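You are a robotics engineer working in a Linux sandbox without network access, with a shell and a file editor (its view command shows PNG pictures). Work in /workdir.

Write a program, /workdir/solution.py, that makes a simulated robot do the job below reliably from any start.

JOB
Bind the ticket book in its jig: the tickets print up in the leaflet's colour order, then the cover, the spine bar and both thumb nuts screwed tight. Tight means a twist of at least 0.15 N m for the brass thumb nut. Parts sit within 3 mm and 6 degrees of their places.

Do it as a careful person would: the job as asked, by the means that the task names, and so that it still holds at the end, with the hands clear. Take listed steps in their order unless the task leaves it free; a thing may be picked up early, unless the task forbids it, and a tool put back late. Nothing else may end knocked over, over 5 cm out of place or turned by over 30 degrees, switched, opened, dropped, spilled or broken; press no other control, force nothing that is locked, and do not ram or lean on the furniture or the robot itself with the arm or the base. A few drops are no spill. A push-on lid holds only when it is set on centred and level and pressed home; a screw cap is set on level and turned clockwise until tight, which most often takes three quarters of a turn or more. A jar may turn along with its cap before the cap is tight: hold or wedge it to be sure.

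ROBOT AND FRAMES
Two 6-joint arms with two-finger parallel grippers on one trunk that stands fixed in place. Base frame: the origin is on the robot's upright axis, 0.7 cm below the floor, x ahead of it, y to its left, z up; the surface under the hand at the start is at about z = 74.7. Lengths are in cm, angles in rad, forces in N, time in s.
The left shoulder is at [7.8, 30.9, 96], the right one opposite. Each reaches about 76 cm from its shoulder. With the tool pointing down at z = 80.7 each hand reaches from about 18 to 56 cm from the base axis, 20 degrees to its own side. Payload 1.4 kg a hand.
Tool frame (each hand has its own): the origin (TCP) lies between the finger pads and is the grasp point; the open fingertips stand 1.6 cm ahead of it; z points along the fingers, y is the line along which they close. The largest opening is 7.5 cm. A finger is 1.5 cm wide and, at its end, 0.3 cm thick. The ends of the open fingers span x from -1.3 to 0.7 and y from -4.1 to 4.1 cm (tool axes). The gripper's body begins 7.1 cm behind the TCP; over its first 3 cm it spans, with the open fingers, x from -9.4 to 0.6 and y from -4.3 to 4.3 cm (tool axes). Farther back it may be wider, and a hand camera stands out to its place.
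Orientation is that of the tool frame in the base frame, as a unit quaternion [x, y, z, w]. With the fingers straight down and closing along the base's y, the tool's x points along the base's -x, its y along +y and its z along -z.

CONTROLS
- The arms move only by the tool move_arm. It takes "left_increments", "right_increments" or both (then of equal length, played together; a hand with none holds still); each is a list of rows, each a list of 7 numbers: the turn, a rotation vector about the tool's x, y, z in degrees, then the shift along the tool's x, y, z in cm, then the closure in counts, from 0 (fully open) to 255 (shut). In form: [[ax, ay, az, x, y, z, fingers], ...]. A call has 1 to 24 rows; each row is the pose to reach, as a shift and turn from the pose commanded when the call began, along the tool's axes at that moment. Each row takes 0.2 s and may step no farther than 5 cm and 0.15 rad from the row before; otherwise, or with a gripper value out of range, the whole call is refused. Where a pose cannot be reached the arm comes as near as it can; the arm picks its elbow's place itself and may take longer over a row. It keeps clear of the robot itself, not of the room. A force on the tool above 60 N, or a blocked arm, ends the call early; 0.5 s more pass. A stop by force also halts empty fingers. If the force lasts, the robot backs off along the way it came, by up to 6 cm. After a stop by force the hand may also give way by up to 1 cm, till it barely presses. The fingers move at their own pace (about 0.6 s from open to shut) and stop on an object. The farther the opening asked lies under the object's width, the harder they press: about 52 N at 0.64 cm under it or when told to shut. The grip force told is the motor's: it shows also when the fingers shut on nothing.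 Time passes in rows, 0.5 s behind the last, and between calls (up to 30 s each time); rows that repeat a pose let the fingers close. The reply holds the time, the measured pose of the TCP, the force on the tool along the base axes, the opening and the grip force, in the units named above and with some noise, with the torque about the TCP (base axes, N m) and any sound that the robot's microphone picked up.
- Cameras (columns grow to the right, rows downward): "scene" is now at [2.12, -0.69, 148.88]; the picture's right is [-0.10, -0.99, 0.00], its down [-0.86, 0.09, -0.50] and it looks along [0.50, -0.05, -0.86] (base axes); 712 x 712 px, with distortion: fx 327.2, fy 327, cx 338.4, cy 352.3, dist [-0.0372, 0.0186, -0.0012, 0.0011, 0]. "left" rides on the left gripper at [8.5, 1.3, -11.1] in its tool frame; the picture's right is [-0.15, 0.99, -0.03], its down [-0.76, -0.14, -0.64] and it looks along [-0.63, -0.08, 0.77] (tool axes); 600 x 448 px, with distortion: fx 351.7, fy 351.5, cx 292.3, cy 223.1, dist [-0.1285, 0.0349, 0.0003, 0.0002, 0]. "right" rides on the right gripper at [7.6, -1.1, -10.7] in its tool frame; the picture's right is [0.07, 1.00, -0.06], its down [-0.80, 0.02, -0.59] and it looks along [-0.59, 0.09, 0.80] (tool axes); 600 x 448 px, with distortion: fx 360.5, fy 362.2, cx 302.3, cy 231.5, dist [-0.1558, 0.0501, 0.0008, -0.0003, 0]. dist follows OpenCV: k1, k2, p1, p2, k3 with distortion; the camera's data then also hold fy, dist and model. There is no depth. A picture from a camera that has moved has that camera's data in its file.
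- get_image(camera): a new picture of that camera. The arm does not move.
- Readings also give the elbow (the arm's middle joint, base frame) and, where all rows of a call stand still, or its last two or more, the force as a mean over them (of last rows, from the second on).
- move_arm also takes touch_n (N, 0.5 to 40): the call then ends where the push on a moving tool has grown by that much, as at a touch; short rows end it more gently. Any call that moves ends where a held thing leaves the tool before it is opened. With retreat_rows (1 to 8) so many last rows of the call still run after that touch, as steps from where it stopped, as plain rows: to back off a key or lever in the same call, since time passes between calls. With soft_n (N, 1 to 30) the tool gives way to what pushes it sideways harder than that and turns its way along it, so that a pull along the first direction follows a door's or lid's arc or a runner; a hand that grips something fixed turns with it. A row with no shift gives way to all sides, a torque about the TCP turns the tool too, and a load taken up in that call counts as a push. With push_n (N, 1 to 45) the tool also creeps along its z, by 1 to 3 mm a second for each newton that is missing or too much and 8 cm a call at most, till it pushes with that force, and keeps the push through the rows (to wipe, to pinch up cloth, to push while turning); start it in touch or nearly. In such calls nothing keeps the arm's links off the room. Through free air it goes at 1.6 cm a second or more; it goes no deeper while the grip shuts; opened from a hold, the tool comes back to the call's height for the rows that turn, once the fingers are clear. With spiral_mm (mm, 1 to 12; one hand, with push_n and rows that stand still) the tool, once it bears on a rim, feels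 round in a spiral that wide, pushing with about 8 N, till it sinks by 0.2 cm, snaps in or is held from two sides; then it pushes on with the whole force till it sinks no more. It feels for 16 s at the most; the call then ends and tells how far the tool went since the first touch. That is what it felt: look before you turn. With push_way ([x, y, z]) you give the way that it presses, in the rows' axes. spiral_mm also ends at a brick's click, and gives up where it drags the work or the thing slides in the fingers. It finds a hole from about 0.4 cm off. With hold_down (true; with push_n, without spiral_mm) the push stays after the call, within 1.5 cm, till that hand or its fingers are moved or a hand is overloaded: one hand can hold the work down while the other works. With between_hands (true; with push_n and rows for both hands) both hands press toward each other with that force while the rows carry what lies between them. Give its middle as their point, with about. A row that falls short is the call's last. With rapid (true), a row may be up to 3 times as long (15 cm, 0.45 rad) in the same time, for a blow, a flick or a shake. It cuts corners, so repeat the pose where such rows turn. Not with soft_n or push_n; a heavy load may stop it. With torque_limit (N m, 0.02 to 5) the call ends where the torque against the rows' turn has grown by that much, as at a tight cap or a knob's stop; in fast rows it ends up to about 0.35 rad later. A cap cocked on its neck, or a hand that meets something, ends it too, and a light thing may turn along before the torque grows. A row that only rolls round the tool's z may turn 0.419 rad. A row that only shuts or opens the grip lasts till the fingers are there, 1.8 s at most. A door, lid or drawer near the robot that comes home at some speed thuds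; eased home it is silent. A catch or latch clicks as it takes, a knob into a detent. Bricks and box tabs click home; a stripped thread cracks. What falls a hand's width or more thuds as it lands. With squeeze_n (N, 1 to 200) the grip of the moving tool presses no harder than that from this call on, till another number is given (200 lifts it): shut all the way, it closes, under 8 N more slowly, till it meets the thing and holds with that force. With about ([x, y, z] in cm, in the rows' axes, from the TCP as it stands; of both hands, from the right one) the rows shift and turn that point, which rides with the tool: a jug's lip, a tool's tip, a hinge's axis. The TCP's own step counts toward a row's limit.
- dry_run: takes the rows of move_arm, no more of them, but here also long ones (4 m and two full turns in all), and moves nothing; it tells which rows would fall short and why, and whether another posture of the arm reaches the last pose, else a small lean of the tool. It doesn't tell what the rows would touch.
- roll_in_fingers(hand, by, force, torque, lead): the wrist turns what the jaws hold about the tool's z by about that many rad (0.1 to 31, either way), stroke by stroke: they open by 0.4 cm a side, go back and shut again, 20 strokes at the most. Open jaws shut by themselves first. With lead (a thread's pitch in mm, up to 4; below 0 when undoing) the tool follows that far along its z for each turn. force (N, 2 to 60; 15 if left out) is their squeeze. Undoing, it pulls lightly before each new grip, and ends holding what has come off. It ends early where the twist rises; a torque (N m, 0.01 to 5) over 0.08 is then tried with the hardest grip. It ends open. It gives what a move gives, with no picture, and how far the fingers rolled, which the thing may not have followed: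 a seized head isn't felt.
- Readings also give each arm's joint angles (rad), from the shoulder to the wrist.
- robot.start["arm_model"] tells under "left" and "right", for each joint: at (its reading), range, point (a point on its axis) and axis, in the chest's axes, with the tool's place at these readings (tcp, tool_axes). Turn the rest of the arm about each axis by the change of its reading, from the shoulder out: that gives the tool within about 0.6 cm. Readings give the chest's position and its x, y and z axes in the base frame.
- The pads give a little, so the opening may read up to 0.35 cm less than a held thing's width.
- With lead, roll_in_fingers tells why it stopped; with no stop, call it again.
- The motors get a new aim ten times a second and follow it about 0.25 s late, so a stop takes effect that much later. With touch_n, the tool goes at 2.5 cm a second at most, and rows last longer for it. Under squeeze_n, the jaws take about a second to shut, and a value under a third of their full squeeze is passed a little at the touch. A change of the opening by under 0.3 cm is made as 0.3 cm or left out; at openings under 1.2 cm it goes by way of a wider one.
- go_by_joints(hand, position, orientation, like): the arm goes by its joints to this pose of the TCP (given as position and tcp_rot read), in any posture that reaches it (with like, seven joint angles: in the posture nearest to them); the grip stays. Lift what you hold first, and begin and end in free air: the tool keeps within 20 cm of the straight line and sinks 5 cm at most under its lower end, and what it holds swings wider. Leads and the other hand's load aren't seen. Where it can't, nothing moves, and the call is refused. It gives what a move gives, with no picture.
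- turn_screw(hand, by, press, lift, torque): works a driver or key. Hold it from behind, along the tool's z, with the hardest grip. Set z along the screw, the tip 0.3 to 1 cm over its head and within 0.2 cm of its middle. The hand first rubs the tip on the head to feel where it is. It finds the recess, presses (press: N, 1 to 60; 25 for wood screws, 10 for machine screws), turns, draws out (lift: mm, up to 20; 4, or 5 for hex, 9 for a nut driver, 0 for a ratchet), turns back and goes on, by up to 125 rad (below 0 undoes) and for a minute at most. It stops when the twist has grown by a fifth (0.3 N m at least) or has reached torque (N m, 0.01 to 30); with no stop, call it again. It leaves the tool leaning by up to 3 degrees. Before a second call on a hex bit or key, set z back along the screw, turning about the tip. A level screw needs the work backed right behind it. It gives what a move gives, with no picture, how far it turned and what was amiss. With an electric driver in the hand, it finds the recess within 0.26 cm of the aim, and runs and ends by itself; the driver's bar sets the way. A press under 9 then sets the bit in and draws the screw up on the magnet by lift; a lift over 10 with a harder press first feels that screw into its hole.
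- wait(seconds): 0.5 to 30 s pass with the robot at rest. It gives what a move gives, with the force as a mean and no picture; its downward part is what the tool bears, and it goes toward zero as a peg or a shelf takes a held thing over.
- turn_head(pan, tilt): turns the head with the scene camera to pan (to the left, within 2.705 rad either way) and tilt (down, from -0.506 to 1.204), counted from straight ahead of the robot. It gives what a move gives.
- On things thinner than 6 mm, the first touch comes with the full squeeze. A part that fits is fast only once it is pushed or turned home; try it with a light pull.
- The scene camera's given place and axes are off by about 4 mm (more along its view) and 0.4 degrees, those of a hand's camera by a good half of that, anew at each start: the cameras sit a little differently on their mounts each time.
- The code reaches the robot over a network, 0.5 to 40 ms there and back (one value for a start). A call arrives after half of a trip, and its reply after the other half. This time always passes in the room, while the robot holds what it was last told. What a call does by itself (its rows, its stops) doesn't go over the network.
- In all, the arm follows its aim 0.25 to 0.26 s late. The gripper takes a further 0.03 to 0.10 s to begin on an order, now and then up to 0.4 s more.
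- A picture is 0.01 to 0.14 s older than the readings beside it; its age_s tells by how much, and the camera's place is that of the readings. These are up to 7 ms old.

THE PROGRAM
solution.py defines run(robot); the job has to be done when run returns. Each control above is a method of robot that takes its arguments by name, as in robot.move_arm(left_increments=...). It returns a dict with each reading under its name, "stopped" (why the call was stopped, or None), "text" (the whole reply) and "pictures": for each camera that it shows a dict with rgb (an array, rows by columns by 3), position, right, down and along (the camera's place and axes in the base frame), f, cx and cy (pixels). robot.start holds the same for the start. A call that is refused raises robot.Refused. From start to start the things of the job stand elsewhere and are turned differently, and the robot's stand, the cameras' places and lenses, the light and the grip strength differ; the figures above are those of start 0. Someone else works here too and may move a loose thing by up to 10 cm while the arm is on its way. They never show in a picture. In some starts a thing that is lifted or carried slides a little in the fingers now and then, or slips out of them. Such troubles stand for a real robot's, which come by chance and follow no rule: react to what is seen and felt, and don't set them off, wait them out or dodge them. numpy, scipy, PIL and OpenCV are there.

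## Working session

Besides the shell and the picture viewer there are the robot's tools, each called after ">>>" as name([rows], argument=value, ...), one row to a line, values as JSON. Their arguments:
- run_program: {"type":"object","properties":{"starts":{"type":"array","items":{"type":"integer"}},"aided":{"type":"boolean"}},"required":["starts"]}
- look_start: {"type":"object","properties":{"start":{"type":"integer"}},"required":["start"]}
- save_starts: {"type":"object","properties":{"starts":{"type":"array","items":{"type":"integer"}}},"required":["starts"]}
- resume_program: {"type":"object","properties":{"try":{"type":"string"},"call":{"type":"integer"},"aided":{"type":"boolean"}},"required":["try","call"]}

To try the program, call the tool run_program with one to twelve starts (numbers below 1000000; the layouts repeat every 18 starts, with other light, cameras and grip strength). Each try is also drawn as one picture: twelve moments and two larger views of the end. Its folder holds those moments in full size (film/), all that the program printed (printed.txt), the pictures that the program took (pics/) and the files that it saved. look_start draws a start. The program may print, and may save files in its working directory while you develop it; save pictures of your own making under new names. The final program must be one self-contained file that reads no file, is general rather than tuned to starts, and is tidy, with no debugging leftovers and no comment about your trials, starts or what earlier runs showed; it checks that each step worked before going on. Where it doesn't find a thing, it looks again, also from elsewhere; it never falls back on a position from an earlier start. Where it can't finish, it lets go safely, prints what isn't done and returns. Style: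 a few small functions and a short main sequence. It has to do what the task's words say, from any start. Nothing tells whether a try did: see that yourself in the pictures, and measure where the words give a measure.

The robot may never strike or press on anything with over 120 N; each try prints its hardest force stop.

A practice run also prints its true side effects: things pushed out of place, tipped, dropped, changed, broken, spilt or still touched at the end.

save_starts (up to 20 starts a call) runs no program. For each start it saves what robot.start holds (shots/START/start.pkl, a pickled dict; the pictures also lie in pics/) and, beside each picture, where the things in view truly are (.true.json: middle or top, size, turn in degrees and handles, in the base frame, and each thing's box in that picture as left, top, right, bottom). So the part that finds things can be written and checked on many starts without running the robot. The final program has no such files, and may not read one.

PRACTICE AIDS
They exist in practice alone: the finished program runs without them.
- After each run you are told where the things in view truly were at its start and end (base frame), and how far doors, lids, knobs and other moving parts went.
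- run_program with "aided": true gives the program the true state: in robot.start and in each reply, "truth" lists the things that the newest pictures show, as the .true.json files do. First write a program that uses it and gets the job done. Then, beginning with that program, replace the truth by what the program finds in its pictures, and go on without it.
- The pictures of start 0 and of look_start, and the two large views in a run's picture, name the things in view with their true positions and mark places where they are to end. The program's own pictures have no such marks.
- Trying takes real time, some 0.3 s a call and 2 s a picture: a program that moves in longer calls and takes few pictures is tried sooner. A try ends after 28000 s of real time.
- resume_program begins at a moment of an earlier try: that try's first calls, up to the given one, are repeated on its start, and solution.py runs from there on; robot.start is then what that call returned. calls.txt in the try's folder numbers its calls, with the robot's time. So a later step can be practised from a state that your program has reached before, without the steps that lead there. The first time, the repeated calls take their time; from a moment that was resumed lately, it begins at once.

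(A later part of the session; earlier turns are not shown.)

```bash
cd /workdir; cat src/80_plan.py src/90_job.py
```

```text
# ---------------------------------------------------------------- choosing a hand and a grasp

# A grasp closes across a part's width, `shift` from its middle, with the camera toward one end (`way`).
# For a far part the jaws may be askew, so that they turn it as they close, and tipped outward.
Grasp = namedtuple("Grasp", "arm way lean shift skew tip", defaults=(0, 0, 0))
Move = namedtuple("Move", "cost grasp start goal final")


def opening_for(part, grasp):
    """How wide the jaws open to take a part, in cm."""
    skew = np.radians(abs(grasp.skew))
    return min(part.width * grasp.arm.board.cell / np.cos(skew) + 1.2 * np.tan(skew) + (1.1 if grasp.tip else 1.9), 7.5)


def fingertips(arm, tool, opening):
    return apply(tool, np.concatenate([outline[3:6] for outline in finger_outline(opening)]) / arm.board.cell)


def grip_depth(part, pose, grasp):
    """How far the fingertips go below the middle of a part; farthest for a card that has air under its edges."""
    edges = apply(pose, [[side * part.width / 2, grasp.shift, -part.thick / 2] for side in (1, -1)])
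    below = part.thick / 2 - 0.22
    if part.is_card:
        below = np.ptp(edges[:, 2]) / 2 + (0.6 if edges[:, 2].min() < RAIL_TOP + 0.2 else 0.1)
    return min(below + 0.02 * abs(grasp.tip), edges[:, 2].mean() - floor_under(edges).max() - 0.12)


def grasp_pose(part, pose, grasp):
    """The tool pose that takes a part."""
    centre, depth = apply(pose, [0, grasp.shift, -part.thick / 2]), grip_depth(part, pose, grasp)
    across = np.degrees(np.arctan2(pose[1, 0], pose[0, 0]))
    tool = hand_pose((0, 0, 0), across + grasp.way + grasp.skew, grasp.lean, grasp.tip)
    tips = fingertips(grasp.arm, tool, opening_for(part, grasp))
    pad = apply(tool, [-0.012 * max(grasp.lean, 0) - 0.1, 0, FINGER[3, 2] / grasp.arm.board.cell - 0.7 * depth])
    return shifted(tool, *(centre - [pad[0], pad[1], depth + tips[:, 2].min()]))


def gripped(part, pose, grasp):
    """The part's pose in the tool's frame, once the jaws have closed on it."""
    pivot = frame(origin=(0, grasp.shift, 0))
    return inverse(grasp_pose(part, pose, grasp)) @ pose @ pivot @ frame(turn("z", grasp.skew)) @ inverse(pivot)


def clutter(view, points):
    """The share of the points that don't show bare board behind them."""
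    pixels = view.project(points)
    return np.mean(np.where(view.sees(pixels), 1 - sample(view.bare, pixels), 0.3))


def take_cost(bench, part, pose, grasp, view=None):
    """The cost of taking a part with a grasp, and which of its twin poses that is for."""
    options = []
    for twin in part.twins(pose):
        cost = bench.strain(grasp.arm, grasp_pose(part, twin, grasp)) + abs(grasp.skew) / 12 + abs(grasp.tip) / 3
        if view is not None and cost < np.inf:
            beside = [[side * (part.width / 2 + gap), grasp.shift + y, 0]
                      for side in (1, -1) for gap in (0.6, 1.0, 1.4) for y in (-1, -0.5, 0, 0.5, 1)]
            cost += 6 * clutter(view, apply(twin, beside))
        options.append((cost, twin))
    return min(options, key=first)


def finish(bench, part, arm, held):
    """The cost of bringing a held part onto the posts, and the part's pose as it meets them.

    Where the arm is too short for a level part, the part goes on with its near edge hanging a little."""
    options = []
    for hang in {"nut": (0,), "bar": (0, 2, 4, 6)}.get(part.kind, (0, 2, 4, 6, 8, 10, 13)):
        pose = frame(turn("y", -hang), part.posts.mean(0)) @ frame(origin=-part.mouth)
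        for twin in part.twins(pose):
            ends = [twin, twin @ frame(turn("z", -FIRST_TURN))] if part.kind == "nut" else [twin]
            strain = max(bench.strain(arm, shifted(end, z=0.3) @ inverse(held)) for end in ends)
            options.append(((hang / 3) ** 1.5 + strain, twin))
    return min(options, key=first)


def lay_down(bench, part, arm, held, spot):
    """The cost of laying a held part down on a spot, as level as the hand can, and the part's pose then."""
    options = []
    for twin, tilt in product(part.twins(spot), (0, 12, -12, 25, -25, 38, -38)):
        if not options or tilt ** 2 / 60 < min(cost for cost, _ in options):
            pose = twin @ frame(turn("x", tilt))
            tips = fingertips(arm, pose @ inverse(held), part.width + 1)
            rise = max(spot[2, 3] - part.thick - apply(pose, part.corners)[:, 2].min(), 0.1 - tips[:, 2].min())
            pose = shifted(pose, z=rise + 0.08)
            options.append((tilt ** 2 / 60 + bench.strain(arm, pose @ inverse(held)), pose))
    return min(options, key=first)


def stopovers(bench, part):
    """Poses in which a part can be laid down to be gripped anew, each with a cost."""
    options = []
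    if part.is_card and abs(part.pose[2, 3] - RAIL_TOP - part.thick) < 0.01:
        options += [(2 + abs(yaw) / 30, frame(turn("z", half + yaw), part.pose[:3, 3]))
                    for half in (0, 180) for yaw in range(-24, 25, 8)]
    xs, ys = (np.linspace(-1, 1, count) * (size / 2 + 1.3) for count, size in ((7, part.width), (13, part.length)))
    footprint = np.array([[x, y, 0.3] for x in xs for y in ys])
    spots = []
    for x, y, yaw in product(range(-13, -1, 2), range(-12, 13, 3), (0,) if part.kind == "nut" else range(0, 180, 30)):
        pose = frame(turn("z", yaw), (x, y, part.thick))
        points = apply(pose, footprint)
        others = points[part.distance(apply(inverse(part.pose), points)) > 1] if part.pose[2, 3] < 0.9 else points
        spots.append((4 + 60 * clutter(bench.overview, others) + np.hypot(x + 6, y) / 15, pose))
    for cost, pose in sorted(spots, key=lambda spot: spot[0])[:12 if part.kind == "nut" else 40]:
        options += [(cost, pose @ frame(turn("z", half))) for half in ((0, 180) if part.is_card else (0,))]
    return sorted(options, key=first)


def best_move(bench, part, view, grasps, plain):
    """The cheapest move with one of these grasps: onto the posts, or to a stopover for a plain grasp."""
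    def finish_cost(pose, grasp):
        cost, _ = finish(bench, part, grasp.arm, gripped(part, pose, grasp))
        return cost + ((grasp.lean - 5) / 22) ** 2 + abs(grasp.shift) / 2.5

    finishes = {grasp: finish_cost(frame(origin=(0, 20, 1)), grasp) for grasp in plain}
    takes = {grasp: take_cost(bench, part, part.pose, grasp, view) for grasp in grasps}
    crooked = np.inf if tilt_of(part.pose) > 4 or in_jig(part.pose[:3, 3]) else 0
    best = min((Move(cost + finishes.get(grasp, np.inf) + crooked, grasp, start, None, True)
                for grasp, (cost, start) in takes.items()), key=first)
    firsts = sorted(((cost + ((grasp.lean - 5) / 35) ** 2 + abs(grasp.shift) / 4, grasp, start)
                     for grasp, (cost, start) in takes.items()), key=first)
    for cost, spot in stopovers(bench, part):
        if cost + firsts[0][0] + min(finishes.values()) >= best.cost:
            break
        cost += min(take_cost(bench, part, spot, grasp)[0] + rest for grasp, rest in finishes.items() if rest < np.inf)
        for take, grasp, start in firsts:
            if cost + take < best.cost:
                give, _ = lay_down(bench, part, grasp.arm, gripped(part, start, grasp), spot)
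                best = min(best, Move(cost + take + give, grasp, start, spot, False), key=first)
    return best


def plan(bench, part, view):
    """The best next move for a part; far-reaching grasps are weighed only where no plain one will do."""
    is_nut, ways = part.kind == "nut", (90, -90) if part.is_card else (90,)
    plain = [Grasp(*choice) for choice in product(bench.arms, ways, LEANS, (0,) if is_nut else (0, 1.6, -1.6))]
    move = best_move(bench, part, view, plain, plain)
    if move.cost > 12:
        shifts, skews = ((0,), (0,)) if is_nut else ((0, 2.5, -2.5), (0, 10, -10, 20, -20, 30, -30))
        tips = (0, 4, -4) if part.is_card else (0, 6, -6, 11, -11, 16, -16)
        far = [Grasp(*choice) for choice in product(bench.arms, ways, (15, 25, 31, -31, -38), shifts, skews, tips)]
        move = best_move(bench, part, view, plain + far, plain)
    if move.cost == np.inf:
        raise Trouble(f"no hand can bring the {part.name} to the posts")
    dev("plan", part.name, round(move.cost, 1), move.grasp.arm.hand, move.grasp[1:], "from", dev_pose(move.start), "to", move.final or dev_pose(move.goal))  # DEV
    return move


def turning_plan(bench, nut):
    """The grasp that turns a nut on its post farthest in one stroke, and the yaws of that stroke."""
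    options = []
    for grasp in (Grasp(arm, 90, lean) for arm in bench.arms for lean in (0, 12, 24, -12, -24, -34, -44)):
        yaws = bearing(grasp.arm, nut.posts[0]) - grasp.way + np.arange(112.5, -113, -7.5)
        easy = [bench.strain(grasp.arm, grasp_pose(nut, nut.home @ frame(turn("z", yaw)), grasp)) < 0.4 for yaw in yaws]
        runs = np.split(yaws, np.flatnonzero(np.logical_not(easy)))
        stroke = max(runs, key=len)[1:]
        stroke = stroke[max(len(stroke) - STROKE_ROWS, 0) // 2:][:STROKE_ROWS]
        options.append((len(stroke) - abs(grasp.lean) / 8, grasp, stroke))
    return max(options, key=first)[1:]


# ---------------------------------------------------------------- handling a part

def pinches(arm, part):
    """Whether the jaws stand as far apart as they do on this part."""
    return -0.55 < arm.opening - part.width * arm.board.cell < 0.2


def refit(view, part, guess, level_known=False):
    """The pose of a part that should be close to a guess, and how well the picture bears it out."""
    if part.kind == "nut":
        pose, score = fit_nut([view], guess, (0.5, 0.5, 0, 0, 0), (9, 9, 1, 1, 1))
        return score, frame(guess[:3, :3], pose[:3, 3])
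    freedom = [0.3, 1, 0.5, 0.2, 0.1, 0.1] if part.is_card and not level_known else FLAT
    fits = [fit_part(view, part, guess, freedom, (40, 28, 18, 11, 6, 3, 2)[skip:]) for skip in (4, 2, 0)]
    return max(((support(agreement), pose) for pose, agreement in fits), key=first)


class Hold:
    """A part in a hand; `held` is its pose in the tool's frame."""

    def __init__(self, arm, part, held):
        self.arm, self.part, self.held = arm, part, held

    def pose(self):
        return self.arm.tool() @ self.held

    def tool_for(self, pose, rise=0.0):
        return shifted(pose, z=rise) @ inverse(self.held)

    def depth(self):
        """How far below the posts' tips the holes are, for the one that is highest."""
        return POSTS[0, 2] - apply(self.pose(), self.part.holes - [0, 0, self.part.thick])[:, 2].max()

    def check(self, level=None):
        """Looks whether the part has slid in the fingers; `level` is the height of its underside, where known."""
        if not pinches(self.arm, self.part):
            raise Trouble(f"the {self.part.name} isn't between the fingers")
        view, guess = self.arm.look(), self.pose()
        if level is not None:
            guess = shifted(guess, z=level - apply(guess, self.part.mouth)[2])
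        score, pose = refit(view, self.part, guess, level is not None)
        slid = abs(apply(pose, self.part.holes) - apply(guess, self.part.holes)).max() > 0.14
        if level is not None or score < 0.7 or slid: dev("    held", dev_pose(pose), round(score, 2), "moved", deg(twist_between(self.pose(), pose)), self.arm.opening)  # DEV
        dev_mark(self.part, pose)  # DEV
        if score > 0.5 and (slid or level is not None):
            self.held = inverse(self.arm.tool()) @ pose
        return self.pose()


def pick(bench, part, move):
    """Takes a part, looking again on the way down whether it still lies there."""
    grasp, arm, pose = move.grasp, move.grasp.arm, move.start
    bench.take(arm)
    arm.grip(opening_for(part, grasp))
    arm.travel(shifted(grasp_pose(part, pose, grasp), z=2.6))
    for rise, slack in ((1.3, ROUGH), (0, CLOSE), (0, CLOSE)):
        seen = measure(arm.look(), part, pose)
        if seen is not None:
            part.pose, seen = seen, min(part.twins(seen), key=lambda twin: abs(twin - pose)[:3, :3].max())
        if seen is None or abs(twist_between(pose, seen) / ROUGH).max() > 5:
            raise Trouble(f"the {part.name} doesn't lie as it did")
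        if abs(twist_between(pose, seen) / ROUGH).max() > 0.5: dev("  SHIFTED", deg(twist_between(pose, seen)))  # DEV
        pose = seen
        arm.settle(shifted(grasp_pose(part, pose, grasp), z=rise), slack)
    if part.is_card and grip_depth(part, pose, grasp) < 0.3:
        arm.play([arm.joints_for(shifted(arm.tool(), z=-depth)) for depth in (1.6, 0.8)])
    arm.grip(0)
    dev("  gripped", arm.opening, deg(twist_between(grasp_pose(part, pose, grasp), arm.tool())))  # DEV
    bench.hold = Hold(arm, part, inverse(arm.tool()) @ grasp_pose(part, pose, grasp) @ gripped(part, pose, grasp))
    bench.hold.check(apply(pose, part.mouth)[2])
    arm.lift()
    return bench.hold


def let_go(bench):
    """Opens the fingers and lifts the hand clear."""
    hold, bench.hold = bench.hold, None
    hold.part.pose = hold.pose()
    hold.arm.grip(hold.part.width * hold.arm.board.cell + 1.6)
    hold.arm.lift()


def set_down(bench, spot):
    """Lays the held part down on a spot."""
    hold = bench.hold
    hold.arm.travel(hold.tool_for(lay_down(bench, hold.part, hold.arm, hold.held, spot)[1], 2.2))
    hold.check()
    _, pose = lay_down(bench, hold.part, hold.arm, hold.held, spot)
    hold.arm.settle(hold.tool_for(pose), ROUGH * [1, 1, 0.4, 1, 1, 1], tries=4, free=False)
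    dev("  set down", dev_pose(hold.pose()), "for", dev_pose(pose))  # DEV
    let_go(bench)


def put_away(bench):
    """Frees the hand: what it still holds is laid down on a clear spot."""
    hold = bench.hold
    hold.arm.lift()
    try:
        if pinches(hold.arm, hold.part):
            spots = [(cost + lay_down(bench, hold.part, hold.arm, hold.held, spot)[0], spot)
                     for cost, spot in stopovers(bench, hold.part)]
            set_down(bench, min(spots, key=first)[1])
    except Trouble as trouble:
        print(f"While laying the {hold.part.name} down: {trouble}.")
    if bench.hold:
        let_go(bench)


# ---------------------------------------------------------------- onto the posts

def aim(hold, goal):
    """Lines the holes up over the posts with the wrist, so that the shoulder alone will bring them down on them."""
    arm, mouth = hold.arm, frame(origin=hold.part.mouth)
    joints = [1, 3, 4] if hold.part.kind == "nut" else [1, 3, 4, 5]
    weight = np.array([1, 1, 1, 0, 0, abs(hold.part.holes[0, 1])])
    for slack in np.linspace(0.03, 0.06, 14):
        error, step = twist_between(hold.check() @ mouth, goal @ mouth), np.zeros(6)
        slopes = arm.slopes(apply(hold.held, hold.part.mouth)) * weight[:, None]
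        step[joints] = np.linalg.lstsq(slopes[:, joints], error * weight, rcond=None)[0]
        misses = np.linalg.norm((slopes * step)[[0, 1, 5]], axis=0) * [0, 0, 0, 1, 1, 1]
        if not 0.07 < -error[2] < 0.5 or misses.max() > 0.6 or abs(error[3:5]).max() > 0.04:
            arm.settle(hold.tool_for(goal, 0.28), HOVER, tries=4)
        elif misses.max() > slack:
            arm.kick(0.85 * step * (misses > 0.8 * slack))
        else:
            break
    dev("    aim", round((slack - 0.03) / 0.03 * 13), deg(-error), misses[3:])  # DEV
    if misses.max() > 0.25:
        raise Trouble(f"the {hold.part.name} can't be lined up with the posts")


def goes_on(hold):
    """Lowers the part by the shoulder; tells whether the posts have entered its holes."""
    arm, enough = hold.arm, 0.17 if hold.part.kind == "nut" else 0.3
    for count in range(4):
        arm.kick(np.eye(6)[1] * (min(hold.depth(), 0.2) - 0.6) / arm.slopes()[2, 1], free=False)
        hold.check()
        dev("    depth", round(hold.depth(), 2), dev_pose(hold.pose()), arm.reply[arm.hand + "_contact_force"])  # DEV
        if hold.depth() > enough:
            if abs(apply(hold.pose(), hold.part.mouth) - hold.part.posts.mean(0))[:2].max() > 0.7:
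                raise Trouble(f"the {hold.part.name} has come down beside the posts")
            return True
        if count and hold.depth() < enough / 2:
            break
    return False


def land(bench):
    """Sets the held part on the posts; where it comes to rest on their tips, tries again a little to the side."""
    hold = bench.hold
    for attempt, offset in enumerate(np.r_[np.zeros((2, 3)), 0.08 * circle(6), 0.16 * circle(10)]):
        cost, goal = finish(bench, hold.part, hold.arm, hold.held)
        if cost == np.inf:
            raise Trouble(f"the {hold.part.name} has turned too far in the fingers")
        if abs(twist_between(hold.pose(), goal) / ROUGH).max() > 4:
            hold.arm.travel(hold.tool_for(goal, 1.6))
        aim(hold, shifted(goal, *offset))
        if goes_on(hold):
            dev("  LANDED", attempt, offset)  # DEV
            return goal
        if not hold.part.is_card:
            hold.check(POSTS[0, 2])
    raise Trouble(f"the {hold.part.name} doesn't go onto the posts")


def slide_down(hold, goal):
    """Lowers a part along the posts as far as the fingertips stay above the jig and the stack."""
    tips = fingertips(hold.arm, hold.tool_for(goal), hold.arm.opening)[:, 2].min()
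    way = min(tips - max(hold.part.level, JIG_WALL) - 0.1, POSTS[0, 2] - hold.part.level - 0.1)
    if way > hold.depth():
        hold.arm.follow([hold.tool_for(goal, -depth) for depth in np.arange(way, hold.depth(), -0.3)[::-1]])
    dev("  lowered", round(way, 2), dev_pose(hold.pose()), hold.arm.reply[hold.arm.hand + "_contact_force"])  # DEV


def on_posts(part):
    """Whether the part, as it was last seen, has a post in each hole."""
    holes = apply(part.pose, part.holes - [0, 0, part.thick])
    return all(min(np.linalg.norm((holes - post)[:, :2], axis=1)) < 0.45 for post in part.posts) and (
        holes[:, 2].max() < POSTS[0, 2])


def seated(view, part):
    """Whether a picture shows the part in its place."""
    score, pose = refit(view, part, part.home)
    dev("  seated?", dev_pose(pose), round(score, 2), "home", dev_pose(part.home)); dev_mark(part, pose)  # DEV
    if part.kind == "nut":
        return score > 0.45 and abs(pose - part.home).max() < 0.45
    return score > 0.5 and looks_right(view, part, pose) and np.all(abs(twist_between(part.home, pose)) < SEATED)


def press_down(bench, part):
    """Pushes a part that has stuck on the posts down with the shut fingertips, between the posts."""
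    spot = [*POSTS.mean(0)[:2], part.home[2, 3]]
    options = [(bench.strain(arm, pose) + abs(lean) / 20, arm, pose) for arm in bench.arms for lean in LEANS
               for pose in [hand_pose(spot, bearing(arm, spot), lean) @ frame(origin=(0, 0, -1.7))]]
    _, arm, pose = min(options, key=first)
    bench.take(arm)
    arm.grip(0)
    arm.travel(shifted(pose, z=POSTS[0, 2] + 1 - spot[2]))
    arm.look()
    arm.follow([shifted(pose, z=rise) for rise in np.linspace(POSTS[0, 2] + 1 - spot[2], 0, 10)])
    arm.lift()


# ---------------------------------------------------------------- the thumb nuts

def turn_nut(hold, yaws, push=0.0, **options):
    """Turns the held nut about its post through these yaws; gives the twist that stopped it or that is left."""
    top = [*hold.part.posts[0, :2], hold.pose()[2, 3] - push]
    through = hold.arm.follow([hold.tool_for(frame(turn("z", yaw), top)) for yaw in yaws], **options)
    dev("  turned", dev_pose(hold.pose()), hold.arm.opening, hold.arm.reply[hold.arm.hand + "_contact_force"], hold.arm.reply[hold.arm.hand + "_torque"])  # DEV
    return hold.arm.reply[hold.arm.hand + "_torque"][2] if through else TIGHT


def screw(bench, nut, twist=0.0):
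    """Turns a nut on its post, stroke by stroke, till a short test turn shows that it is tight."""
    grasp, yaws = turning_plan(bench, nut)
    arm, top = grasp.arm, nut.home[:3, 3] + [0, 0, 0.2]
    tools = [grasp_pose(nut, frame(turn("z", yaw), top), grasp) for yaw in yaws]
    bench.take(arm)
    arm.grip(3.6)
    arm.travel(shifted(tools[0], z=2))
    for _ in range(int(MOST_TURNS * 360 / (yaws[0] - yaws[-1]))):
        arm.look()
        arm.settle(tools[0], CLOSE * [1, 1, 1.3, 1, 1, 3])
        arm.grip(0, HARD_SQUEEZE)
        if not pinches(arm, nut):
            arm.grip(3.6)
            raise Trouble("the nut isn't on its post")
        hold = Hold(arm, nut, inverse(arm.tool()) @ frame(turn("z", yaw_of(arm.tool()) - grasp.way), top))
        tight = twist > 0.7 * TIGHT and turn_nut(hold, yaws[1:2]) > 1.1 * TIGHT
        if not tight:
            twist = turn_nut(hold, yaws[1:], torque_limit=TIGHT - twist * (twist > 0.7 * TIGHT) / 2)
        arm.play([arm.q])
        arm.grip(3.6, HARD_SQUEEZE)
        if tight:
            return arm.lift()
        arm.follow([shifted(tool, z=0.7) for tool in tools[-2::-1]])
    raise Trouble("the nut turns without coming tight")


# ---------------------------------------------------------------- the job

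def advance(bench, part):
    """Brings a part one move nearer to its place; tells whether it is there now."""
    if part.pose is not None and on_posts(part) and seated(scout(bench, part.home[:3, 3]), part):
        return True
    view = find(bench, part)
    if on_posts(part):
        press_down(bench, part)
        return False
    move = plan(bench, part, view)
    hold = pick(bench, part, move)
    if not move.final:
        set_down(bench, move.goal)
        return False
    goal = land(bench)
    if part.kind == "nut":
        turn_nut(hold, yaw_of(goal) - np.linspace(5, FIRST_TURN, 4), push=0.3)
    else:
        slide_down(hold, goal)
    let_go(bench)
    return seated(hold.arm.look(), part)


def fit_on(bench, part):
    """Puts one part on the book, starting again from wherever it lies if a step fails."""
    for _ in range(MOST_MOVES):
        try:
            if advance(bench, part):
                return screw(bench, part) if part.kind == "nut" else None
        except Trouble as trouble:
            print(f"Trying again: {trouble}.")
            dev("TROUBLE", trouble)  # DEV
            if bench.hold:
                put_away(bench)
    raise Trouble(f"the {part.name} can't be fitted")


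def parts_in_order(colours):
    parts, level = [], BACK_TOP
    for name in colours + ["cover", "bar"]:
        parts.append(Part(name, POSTS, level))
        level += parts[-1].thick
    return parts + [Part("nut", post[None], level) for post in POSTS]


def run(robot):
    bench, to_do = Bench(robot), parts_in_order(list(TICKETS))
    try:
        bench.get_ready()
        to_do = parts_in_order(bench.order)
        first_nut = to_do[-2]
        while to_do:
            dev_step(bench, to_do[0])  # DEV
            fit_on(bench, to_do[0])
            to_do.pop(0)
        screw(bench, first_nut, twist=TIGHT)
    except (Trouble, robot.Refused) as trouble:
        print(f"Stopped: {trouble}. Not done: {', '.join(part.name for part in to_do) or 'the last check'}.")
    bench.take(None)
```

```bash
cd /workdir; cat src/55_find.py src/70_bench.py; cat my/t33.py
```

```text
def brassiness(view):
    relative = blur(view.log, 0.7) - view.board_colour
    return (relative @ np.float32([0.55, 0.2, -0.75])).astype(np.float32)


def likeness(view, part):
    """How like the part each pixel is in colour."""
    if part.kind == "nut":
        return np.clip(brassiness(view), 0, 1.2)
    colours = describe_colour(blur(view.log, 0.8) - view.board_colour)
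    dark = ramp(-colours[..., 2], -0.45, -0.1) if part.kind == "bar" else 1
    return (dark * ramp(-colour_gap(colours, COLOURS[part.name]), -1.9, -0.6)).astype(np.float32)


def sightings(view, part, heights=(0.7,), count=3, step=0.25):
    """The likeliest poses of a part in a picture, by its colour and outline, each with a score."""
    like, found = likeness(view, part), []
    span = np.arange(-round((part.length / 2 + 1.5) / step), round((part.length / 2 + 1.5) / step) + 1) * step
    patch = np.stack(np.meshgrid(span, span, [0], indexing="ij"), -1)[:, :, 0]
    for height in heights:
        values, points, seen = view.from_above(like, (0, 0), BOARD / 2 + 9, step, height)
        layers = np.dstack([values * seen, seen]).astype(np.float32)
        for yaw in range(0, 1 if part.kind == "nut" else 180, 10):
            local = patch @ turn("z", yaw)
            outside = part.distance(local)
            label = (part.kind == "cover") & np.all(abs(local) < [0.7, 3.8, 1], -1)
            inner, outer = (cv2.filter2D(layers, -1, zone / zone.sum(), borderType=cv2.BORDER_CONSTANT)
                            for zone in ((outside < -0.1) & ~label, (abs(outside - 0.7) < 0.35) | label))
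            score = inner[..., 0] / np.maximum(inner[..., 1], 0.6) - outer[..., 0] / np.maximum(outer[..., 1], 0.1)
            for _ in range(count + 3):
                best = np.unravel_index(score.argmax(), score.shape)
                found.append((score[best], frame(turn("z", yaw), points[best])))
                cv2.circle(score, (int(best[1]), int(best[0])), int(2.5 / step), -1, -1)
    kept = []
    for score, pose in sorted(found, key=lambda item: -item[0]):
        apart = all(np.linalg.norm(pose[:2, 3] - other[:2, 3]) > 0.3 * part.length + 1 for _, other in kept)
        if score > 0.12 and apart and not (part.kind == "nut" and near_a_post(view, pose[:3, 3])):
            kept.append((score, pose))
    return kept[:count]


def near_a_post(view, point):
    """Whether the line of sight to a point passes the top of a post, where brass is no loose nut."""
    eye = view.pose[:3, 3]
    return np.linalg.norm(np.cross(POSTS - eye, unit(point - eye)), axis=1).min() < 1.0


def looks_right(view, part, pose):
    """Whether the thing at a pose has this part's colour and, if it is the cover, its pale label."""
    middle = np.array([[x, y, 0] for x in (-1.6, -0.8, 0.1) for y in np.linspace(-3.8, 3.8, 20)])
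    colours = []
    for points in (part.plain, middle):
        pixels = view.project(apply(pose, points))
        if view.sees(pixels).sum() < 4:
            return False
        colours.append(describe_colour(np.median(sample(view.log, pixels[view.sees(pixels)]), 0) - view.board_colour))
    gaps = {name: colour_gap(colours[0], COLOURS[name]) for name in (TICKETS if part.kind == "ticket" else [part.name])}
    labelled = colours[1][1] < 0.6 * colours[0][1] and colours[1][2] > colours[0][2] + 0.1
    view.colours = colours  # DEV
    return min(gaps, key=gaps.get) == part.name and gaps[part.name] < 2.5 and (
        not part.is_card or labelled == (part.kind == "cover"))


def recognise(view, part, guess):
    """The pose of a card or the bar near a rough guess, or None; lying flat on something, if it may be."""
    def fit(start, freedom, reaches, bonus):
        pose, agreement = fit_part(view, part, start, freedom, reaches)
        return support(agreement) + 0.5 * support(agreement[part.on_hole]) + bonus, pose

    levels = [floor_under(guess[:3, 3])] + [RAIL_TOP] * part.is_card + [part.level] * in_jig(guess[:3, 3])
    places = [view.on_level(view.project(guess[:3, 3]), level + part.thick)[0] for level in levels]
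    fits = [fit(frame(turn("z", yaw_of(guess) + half), place), FLAT, (16, 10, 6, 3, 2), 0.1)
            for place in places for half in (0, 180)[:1 + part.is_card]]
    fits += [fit(start, [1, 1, 1, 0.2, 0.2 if part.is_card else 0.003, 0.2], reaches, 0)
             for start in (max(fits, key=first)[1], guess, guess @ frame(turn("z", 180)))
             for reaches in ((8, 4, 2), (26, 18, 12, 7, 4, 2))]
    score, pose = max(fits, key=first)
    view.fits = np.array([f[0] for f in fits]), pose  # DEV
    return pose if score > 0.95 and looks_right(view, part, pose) else None


def nut_outline(view, centres, axes):
    """For nuts with these middles and axes: pixels round each outline, and the way out there."""
    sight = unit(centres[0] - view.pose[:3, 3])
    across = unit(np.cross(sight, view.pose[:3, 1]))
    outward = circle(24) @ [across, np.cross(sight, across), sight]
    along = (axes @ outward.T)[..., None]
    points = (centres[:, None] + 0.77 * unit(outward - along * axes[:, None])
              + 0.4 * np.tanh(12 * along) * axes[:, None] + 0.1 * outward)
    return view.project(points), view.project(centres[0] + outward) - view.project(centres[0])


def fit_nut(views, guess, reach, counts):
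    """Fits a nut's middle, tilt and way of tilt to its outline; gives its pose and how clear the outline is."""
    images = [brassiness(view) for view in views]

    def clearness(candidates, gap):
        tilt, way = np.radians(candidates[:, 3:].T)
        axes, total = np.c_[np.sin(tilt) * np.sin(way), -np.sin(tilt) * np.cos(way), np.cos(tilt)], 0
        for view, image in zip(views, images):
            pixels, outward = nut_outline(view, candidates[:, :3], axes)
            fall = sample(image, pixels - gap * outward) - sample(image, pixels + gap * outward)
            total += np.tanh(fall / 0.35).mean(1) / len(views)
        return total

    tilt = np.degrees(np.arctan2(guess[2, 1], guess[2, 2]))
    values = np.r_[apply(guess, [0, 0, -0.5]), tilt, np.degrees(np.arctan2(guess[1, 0], guess[0, 0]))]
    values, _ = best_on_lattice(lambda c: clearness(c, 0.22), values, reach, counts, 2)
    values, score = best_on_lattice(lambda c: clearness(c, 0.09), values, np.minimum(reach, [0.15] * 3 + [12, 20]),
                                    np.minimum(counts, 5), 3)
    return frame(turn("z", values[4]) @ turn("x", values[3]), values[:3]) @ frame(origin=[0, 0, 0.5]), score


# ---------------------------------------------------------------- the leaflet

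def leaflet_pixels(view, stances, spots):
    """Pixels of spots on the leaflet (cm to the right and up) for stances: its foot, yaw and lean."""
    yaw, lean = np.radians(stances[:, 3:].T)
    right = np.c_[np.sin(yaw), -np.cos(yaw), 0 * yaw]
    up = np.c_[np.cos(yaw) * np.sin(lean), np.sin(yaw) * np.sin(lean), np.cos(lean)]
    return view.project(stances[:, None, :3] + spots[:, :1] * right[:, None] + spots[:, 1:] * up[:, None])


def read_leaflet(view, board):
    """The ticket colours in the order of the leaflet's panels, and its pose in the base frame; or None."""
    view.pose = view.read
    panels = np.array([[8.05 * (i % 5 - 2), 22.4 - 8.5 * (i // 5)] for i in range(1, 9)])
    steps = np.array([[-2, 0.4, -1, 2.3], [2, -0.4, 2, 1.6], [-2, -1.8, -2.5, -3.7], [2, -2.6, 4, -1],
                      [-2.3, 0.3, -4.1, 0.6], [2.2, -0.4, 3.9, 0.3]])
    drawings = np.array([[-8, 5, -11, 6], [0, 4, 3, 3], [-4, 4, -7, 1.5], [-4, 6, 0, 8.3], [6, 5, 3.3, 5],
                         [18, 3, 20.4, 3], [18, 7, 17, 8.7], [-16, 21, -16, 24.5], [16.3, 14.4, 16.3, 16]])
    pairs = np.concatenate([np.tile(panel, 2) + steps for panel in panels] + [drawings] * 3)
    paper = blur(view.log, 0.7).min(2)

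    def contrast(stances):
        inked, blank = (sample(paper, leaflet_pixels(view, stances, spots)) for spots in (pairs[:, :2], pairs[:, 2:]))
        return np.tanh((blank - inked) / 0.4).mean(1)

    start = [*board.to_base(frame(origin=(24, 0, 1)))[:3, 3], board.values[3], 33]
    stance, _ = best_on_lattice(contrast, start, (12, 26, 0, 24, 0), (21, 45, 1, 13, 1), 2)
    stance, score = best_on_lattice(contrast, stance, (1.5, 1, 2, 2, 6), (5,) * 5, 3)
    costs = []
    for panel in panels[:len(TICKETS)]:
        ticket, blank = (np.median(sample(view.log, leaflet_pixels(view, stance[None], panel + spots))[0], 0)
                         for spots in (np.linspace([-2, 0.5], [2, -0.3], 9), np.linspace([-2, 2.4], [2, 1.8], 9)))
        costs.append([colour_gap(describe_colour(ticket - blank), colour) for colour in TICKETS.values()])
        DEV.setdefault("leaf", []).append(describe_colour(ticket - blank))  # DEV
    dev("leaflet", stance, round(score, 2), np.min(costs, 1))  # DEV
    panel, ticket = linear_sum_assignment(np.square(costs))
    if score < 0.7 or np.array(costs)[panel, ticket].max() > 2:
        return None
    return [list(TICKETS)[i] for i in ticket], frame(turn("z", stance[3]) @ turn("y", stance[4]), stance[:3])


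# ---------------------------------------------------------------- the workplace

class Bench:
    """The robot at its work: both arms, the board, the leaflet, the latest overview and what is held."""

    def __init__(self, robot):
        self.robot = robot
        self.overview = self.order = self.leaflet = self.hold = None
        self.board = find_board(View(robot.start["pictures"]["scene"])) or Board(45, 0, BOARD_HEIGHT, 0, 1)
        self.arms = [Arm(robot, hand, self.board) for hand in ("left", "right")]

    def take(self, arm):
        """Parks every arm but this one."""
        for other in self.arms:
            if other is not arm:
                park(other)

    def look(self):
        """A picture of the whole board, with the hands out of the way."""
        self.take(None)
        self.overview = View(self.robot.get_image(camera="scene")["pictures"]["scene"])
        return self.place_overview()

    def place_overview(self):
        self.overview.pose = self.board.from_base(self.overview.read)
        self.overview.bare, self.overview.board_colour = board_pixels(self.overview)
        return self.overview

    def get_ready(self):
        """Finds the board, reads the leaflet and calibrates the arms."""
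        for head in (None, (0, 0.9), (0.3, 0.75), (-0.3, 0.75)):
            if head:
                self.robot.turn_head(pan=head[0], tilt=head[1])
            board = find_board(self.look())
            leaflet = board and read_leaflet(self.overview, board)
            if leaflet:
                break
        else:
            raise Trouble("the board and its leaflet can't be made out")
        self.board, (self.order, self.leaflet) = board, leaflet
        for arm in self.arms:
            arm.board = board
        calibrate(self.arms, [survey(arm, self.place_overview()) for arm in self.arms])

    def strain(self, arm, pose):
        """A cost of a tool pose: 0 where it is easy, infinite where it is out of reach or the hand would touch."""
        points = apply(pose, HAND / arm.board.cell)
        over_jig = np.all(abs(points[:, :2] - POSTS.mean(0)[:2]) < [6, 9], axis=1)
        in_base = apply(arm.board.pose, points * arm.board.cell)
        gaps = np.r_[points[:, 2] - np.where(over_jig, POSTS[0, 2] + 1, JIG_WALL + 0.5),
                     in_base[:, 0] - np.where(in_base[:, 2] > 88, 12, 16),
                     -apply(inverse(self.leaflet), in_base)[:, 0] - 1.5]
        q, reach = backward(arm.side, arm.board.to_base(pose))
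        q = q - arm.offsets
        room = min(gaps.min(), reach - 0.3, 20 * np.min(q - JOINT_RANGE[0]), 20 * np.min(JOINT_RANGE[1] - q))
        return np.inf if room < 0.05 else 3 * max(1 - room, 0) ** 2 + 0.1 * abs(q[5])


def bearing(arm, place):
    """The yaw at which the hand's camera faces away from the arm's shoulder."""
    way = place - arm.board.from_base(frame(origin=ARM_BASE * [1, arm.side, 1]))[:3, 3]
    return np.degrees(np.arctan2(way[1], way[0]))


def scout(bench, place, aside=0.0, distance=21.0):
    """A hand camera's view of a place, from as nearly above as the nearer arm can get."""
    arm = bench.arms[int(bench.board.to_base(frame(origin=place))[1, 3] < 0)]
    camera = arm.camera_in_tool()
    aim = frame(origin=-apply(camera, distance * unit(np.array([0, -0.2, 1]))))
    poses = [raised(hand_pose(place, bearing(arm, place), lean, aside) @ aim, TRAVEL_HEIGHT)
             for lean in (22, 30, 10, 0, -10, -20)]
    pose = next((p for p in poses if bench.strain(arm, p) < 1), poses[-1])
    bench.take(arm)
    arm.grip(7.5)
    arm.travel(within_reach(arm, pose))
    return arm.look()


def measure(view, part, guess):
    """The pose of a part that should be lying near a guess, or None."""
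    if part.kind == "nut":
        pose, score = fit_nut([view], guess, (1.2, 1.2, 0, 0, 0), (13, 13, 1, 1, 1))
        dev("  nut measured", pose[:3, 3], round(score, 2))  # DEV
        return pose if score > 0.4 else None
    pose = recognise(view, part, guess)
    if pose is None or view.fits[0].max() < 1.5: dev("  measured", part.name, view.fits[0], dev_pose(view.fits[1]), pose is not None or getattr(view, "colours", 0))  # DEV
    dev_mark(part, view.fits[1] if pose is None else pose)  # DEV
    return pose


def measure_nut(bench, view, guess):
    """A nut's pose from two views, which also tell its height and whether it lies flat; or None."""
    views = [view, scout(bench, guess[:3, 3], aside=28, distance=19)]
    guess = shifted(guess, z=0.3)
    flat, flat_score = fit_nut(views, guess, (1.2, 1.2, 2, 0, 0), (13, 13, 13, 1, 1))
    free, free_score = fit_nut(views, flat @ frame(turn("x", 45), [0, -0.35, -0.15]), (0.3, 0.3, 0.6, 45, 165),
                               (3, 3, 3, 7, 12))
    dev("  nut flat", flat[:3, 3], round(flat_score, 2), "free", dev_pose(free), round(free_score, 2))  # DEV
    if max(flat_score, free_score) < 0.45:
        return None
    sunk = floor_under(flat[:3, 3]) + 1 - flat[2, 3]
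    return shifted(flat, z=sunk * (abs(sunk) < 0.4)) if flat_score > free_score - 0.06 else free


def find(bench, part):
    """Looks for a part where it last was, where the overview suggests it, and then all over the board."""
    def places():
        if part.pose is not None:
            yield part.pose[:3, 3]
        for _, pose in sightings(bench.look(), part):
            yield pose[:3, 3]
        for y, x in product((0, 17, 34, -17, -34), (-12, 0, 13)):
            yield np.array([x, y, 0.0])

    for place in places():
        view = scout(bench, place)
        for score, guess in sightings(view, part, (0.7,) if part.kind == "nut" else (0.7, part.level + 0.8), 2):
            dev("  sighted", part.name, round(score, 2), dev_pose(guess))  # DEV
            if score < 0.3:
                break
            if np.linalg.norm(guess[:2, 3] - place[:2]) > 5:
                view, place = scout(bench, guess[:3, 3]), guess[:3, 3]
            part.pose = measure_nut(bench, view, guess) if part.kind == "nut" else measure(view, part, guess)
            if part.pose is not None:
                return view
    raise Trouble(f"the {part.name} is nowhere to be seen")
from dev import *
def test(before,after,post,level=3.55):
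    points=np.array([[x,y,level-0.8*(abs(x-post[0])>0.75)] for x in np.arange(2.2,7.7,0.06) for y in np.arange(-6.1,6.1,0.06)])
    points=points[np.linalg.norm(np.cross(points-before.pose[:3,3],unit(post+[0,0,0.5]-before.pose[:3,3])),axis=1)>1.6]
    pixels=[v.project(points) for v in (before,after)]
    seen=before.sees(pixels[0])&after.sees(pixels[1])
    was=sample(blur(before.log,1),pixels[0][seen]); now=blur(after.log,1)
    e=[np.std(sample(now,p[seen])-was,axis=0).mean() for p in pixels]
    return np.linalg.norm(pixels[0]-pixels[1],axis=1)[seen].mean(),e
for run,a,b in (('023_start1',395,460),('023_start2',470,520),('023_start11',538,590),('023_start5',563,611)):
    V=load(run,list(range(a,b))); print(run)
    for u,v in zip(V,V[1:]):
        P,Q=u.r['marks'][0][1],v.r['marks'][0][1]
        flow,e=test(u,v,POSTS[int(P[1,3]>0)])
        d=(v.r['tool']@inverse(u.r['tool'])@P)[:3,3]-P[:3,3]
        if flow>1.5: print(' ',u.r['call'],v.r['call'],'z',P[2,3].round(2),'d',d,'flow %.1f follow %.3f stay %.3f'%(flow,*e),'ON' if e[0]<e[1] else '')
```

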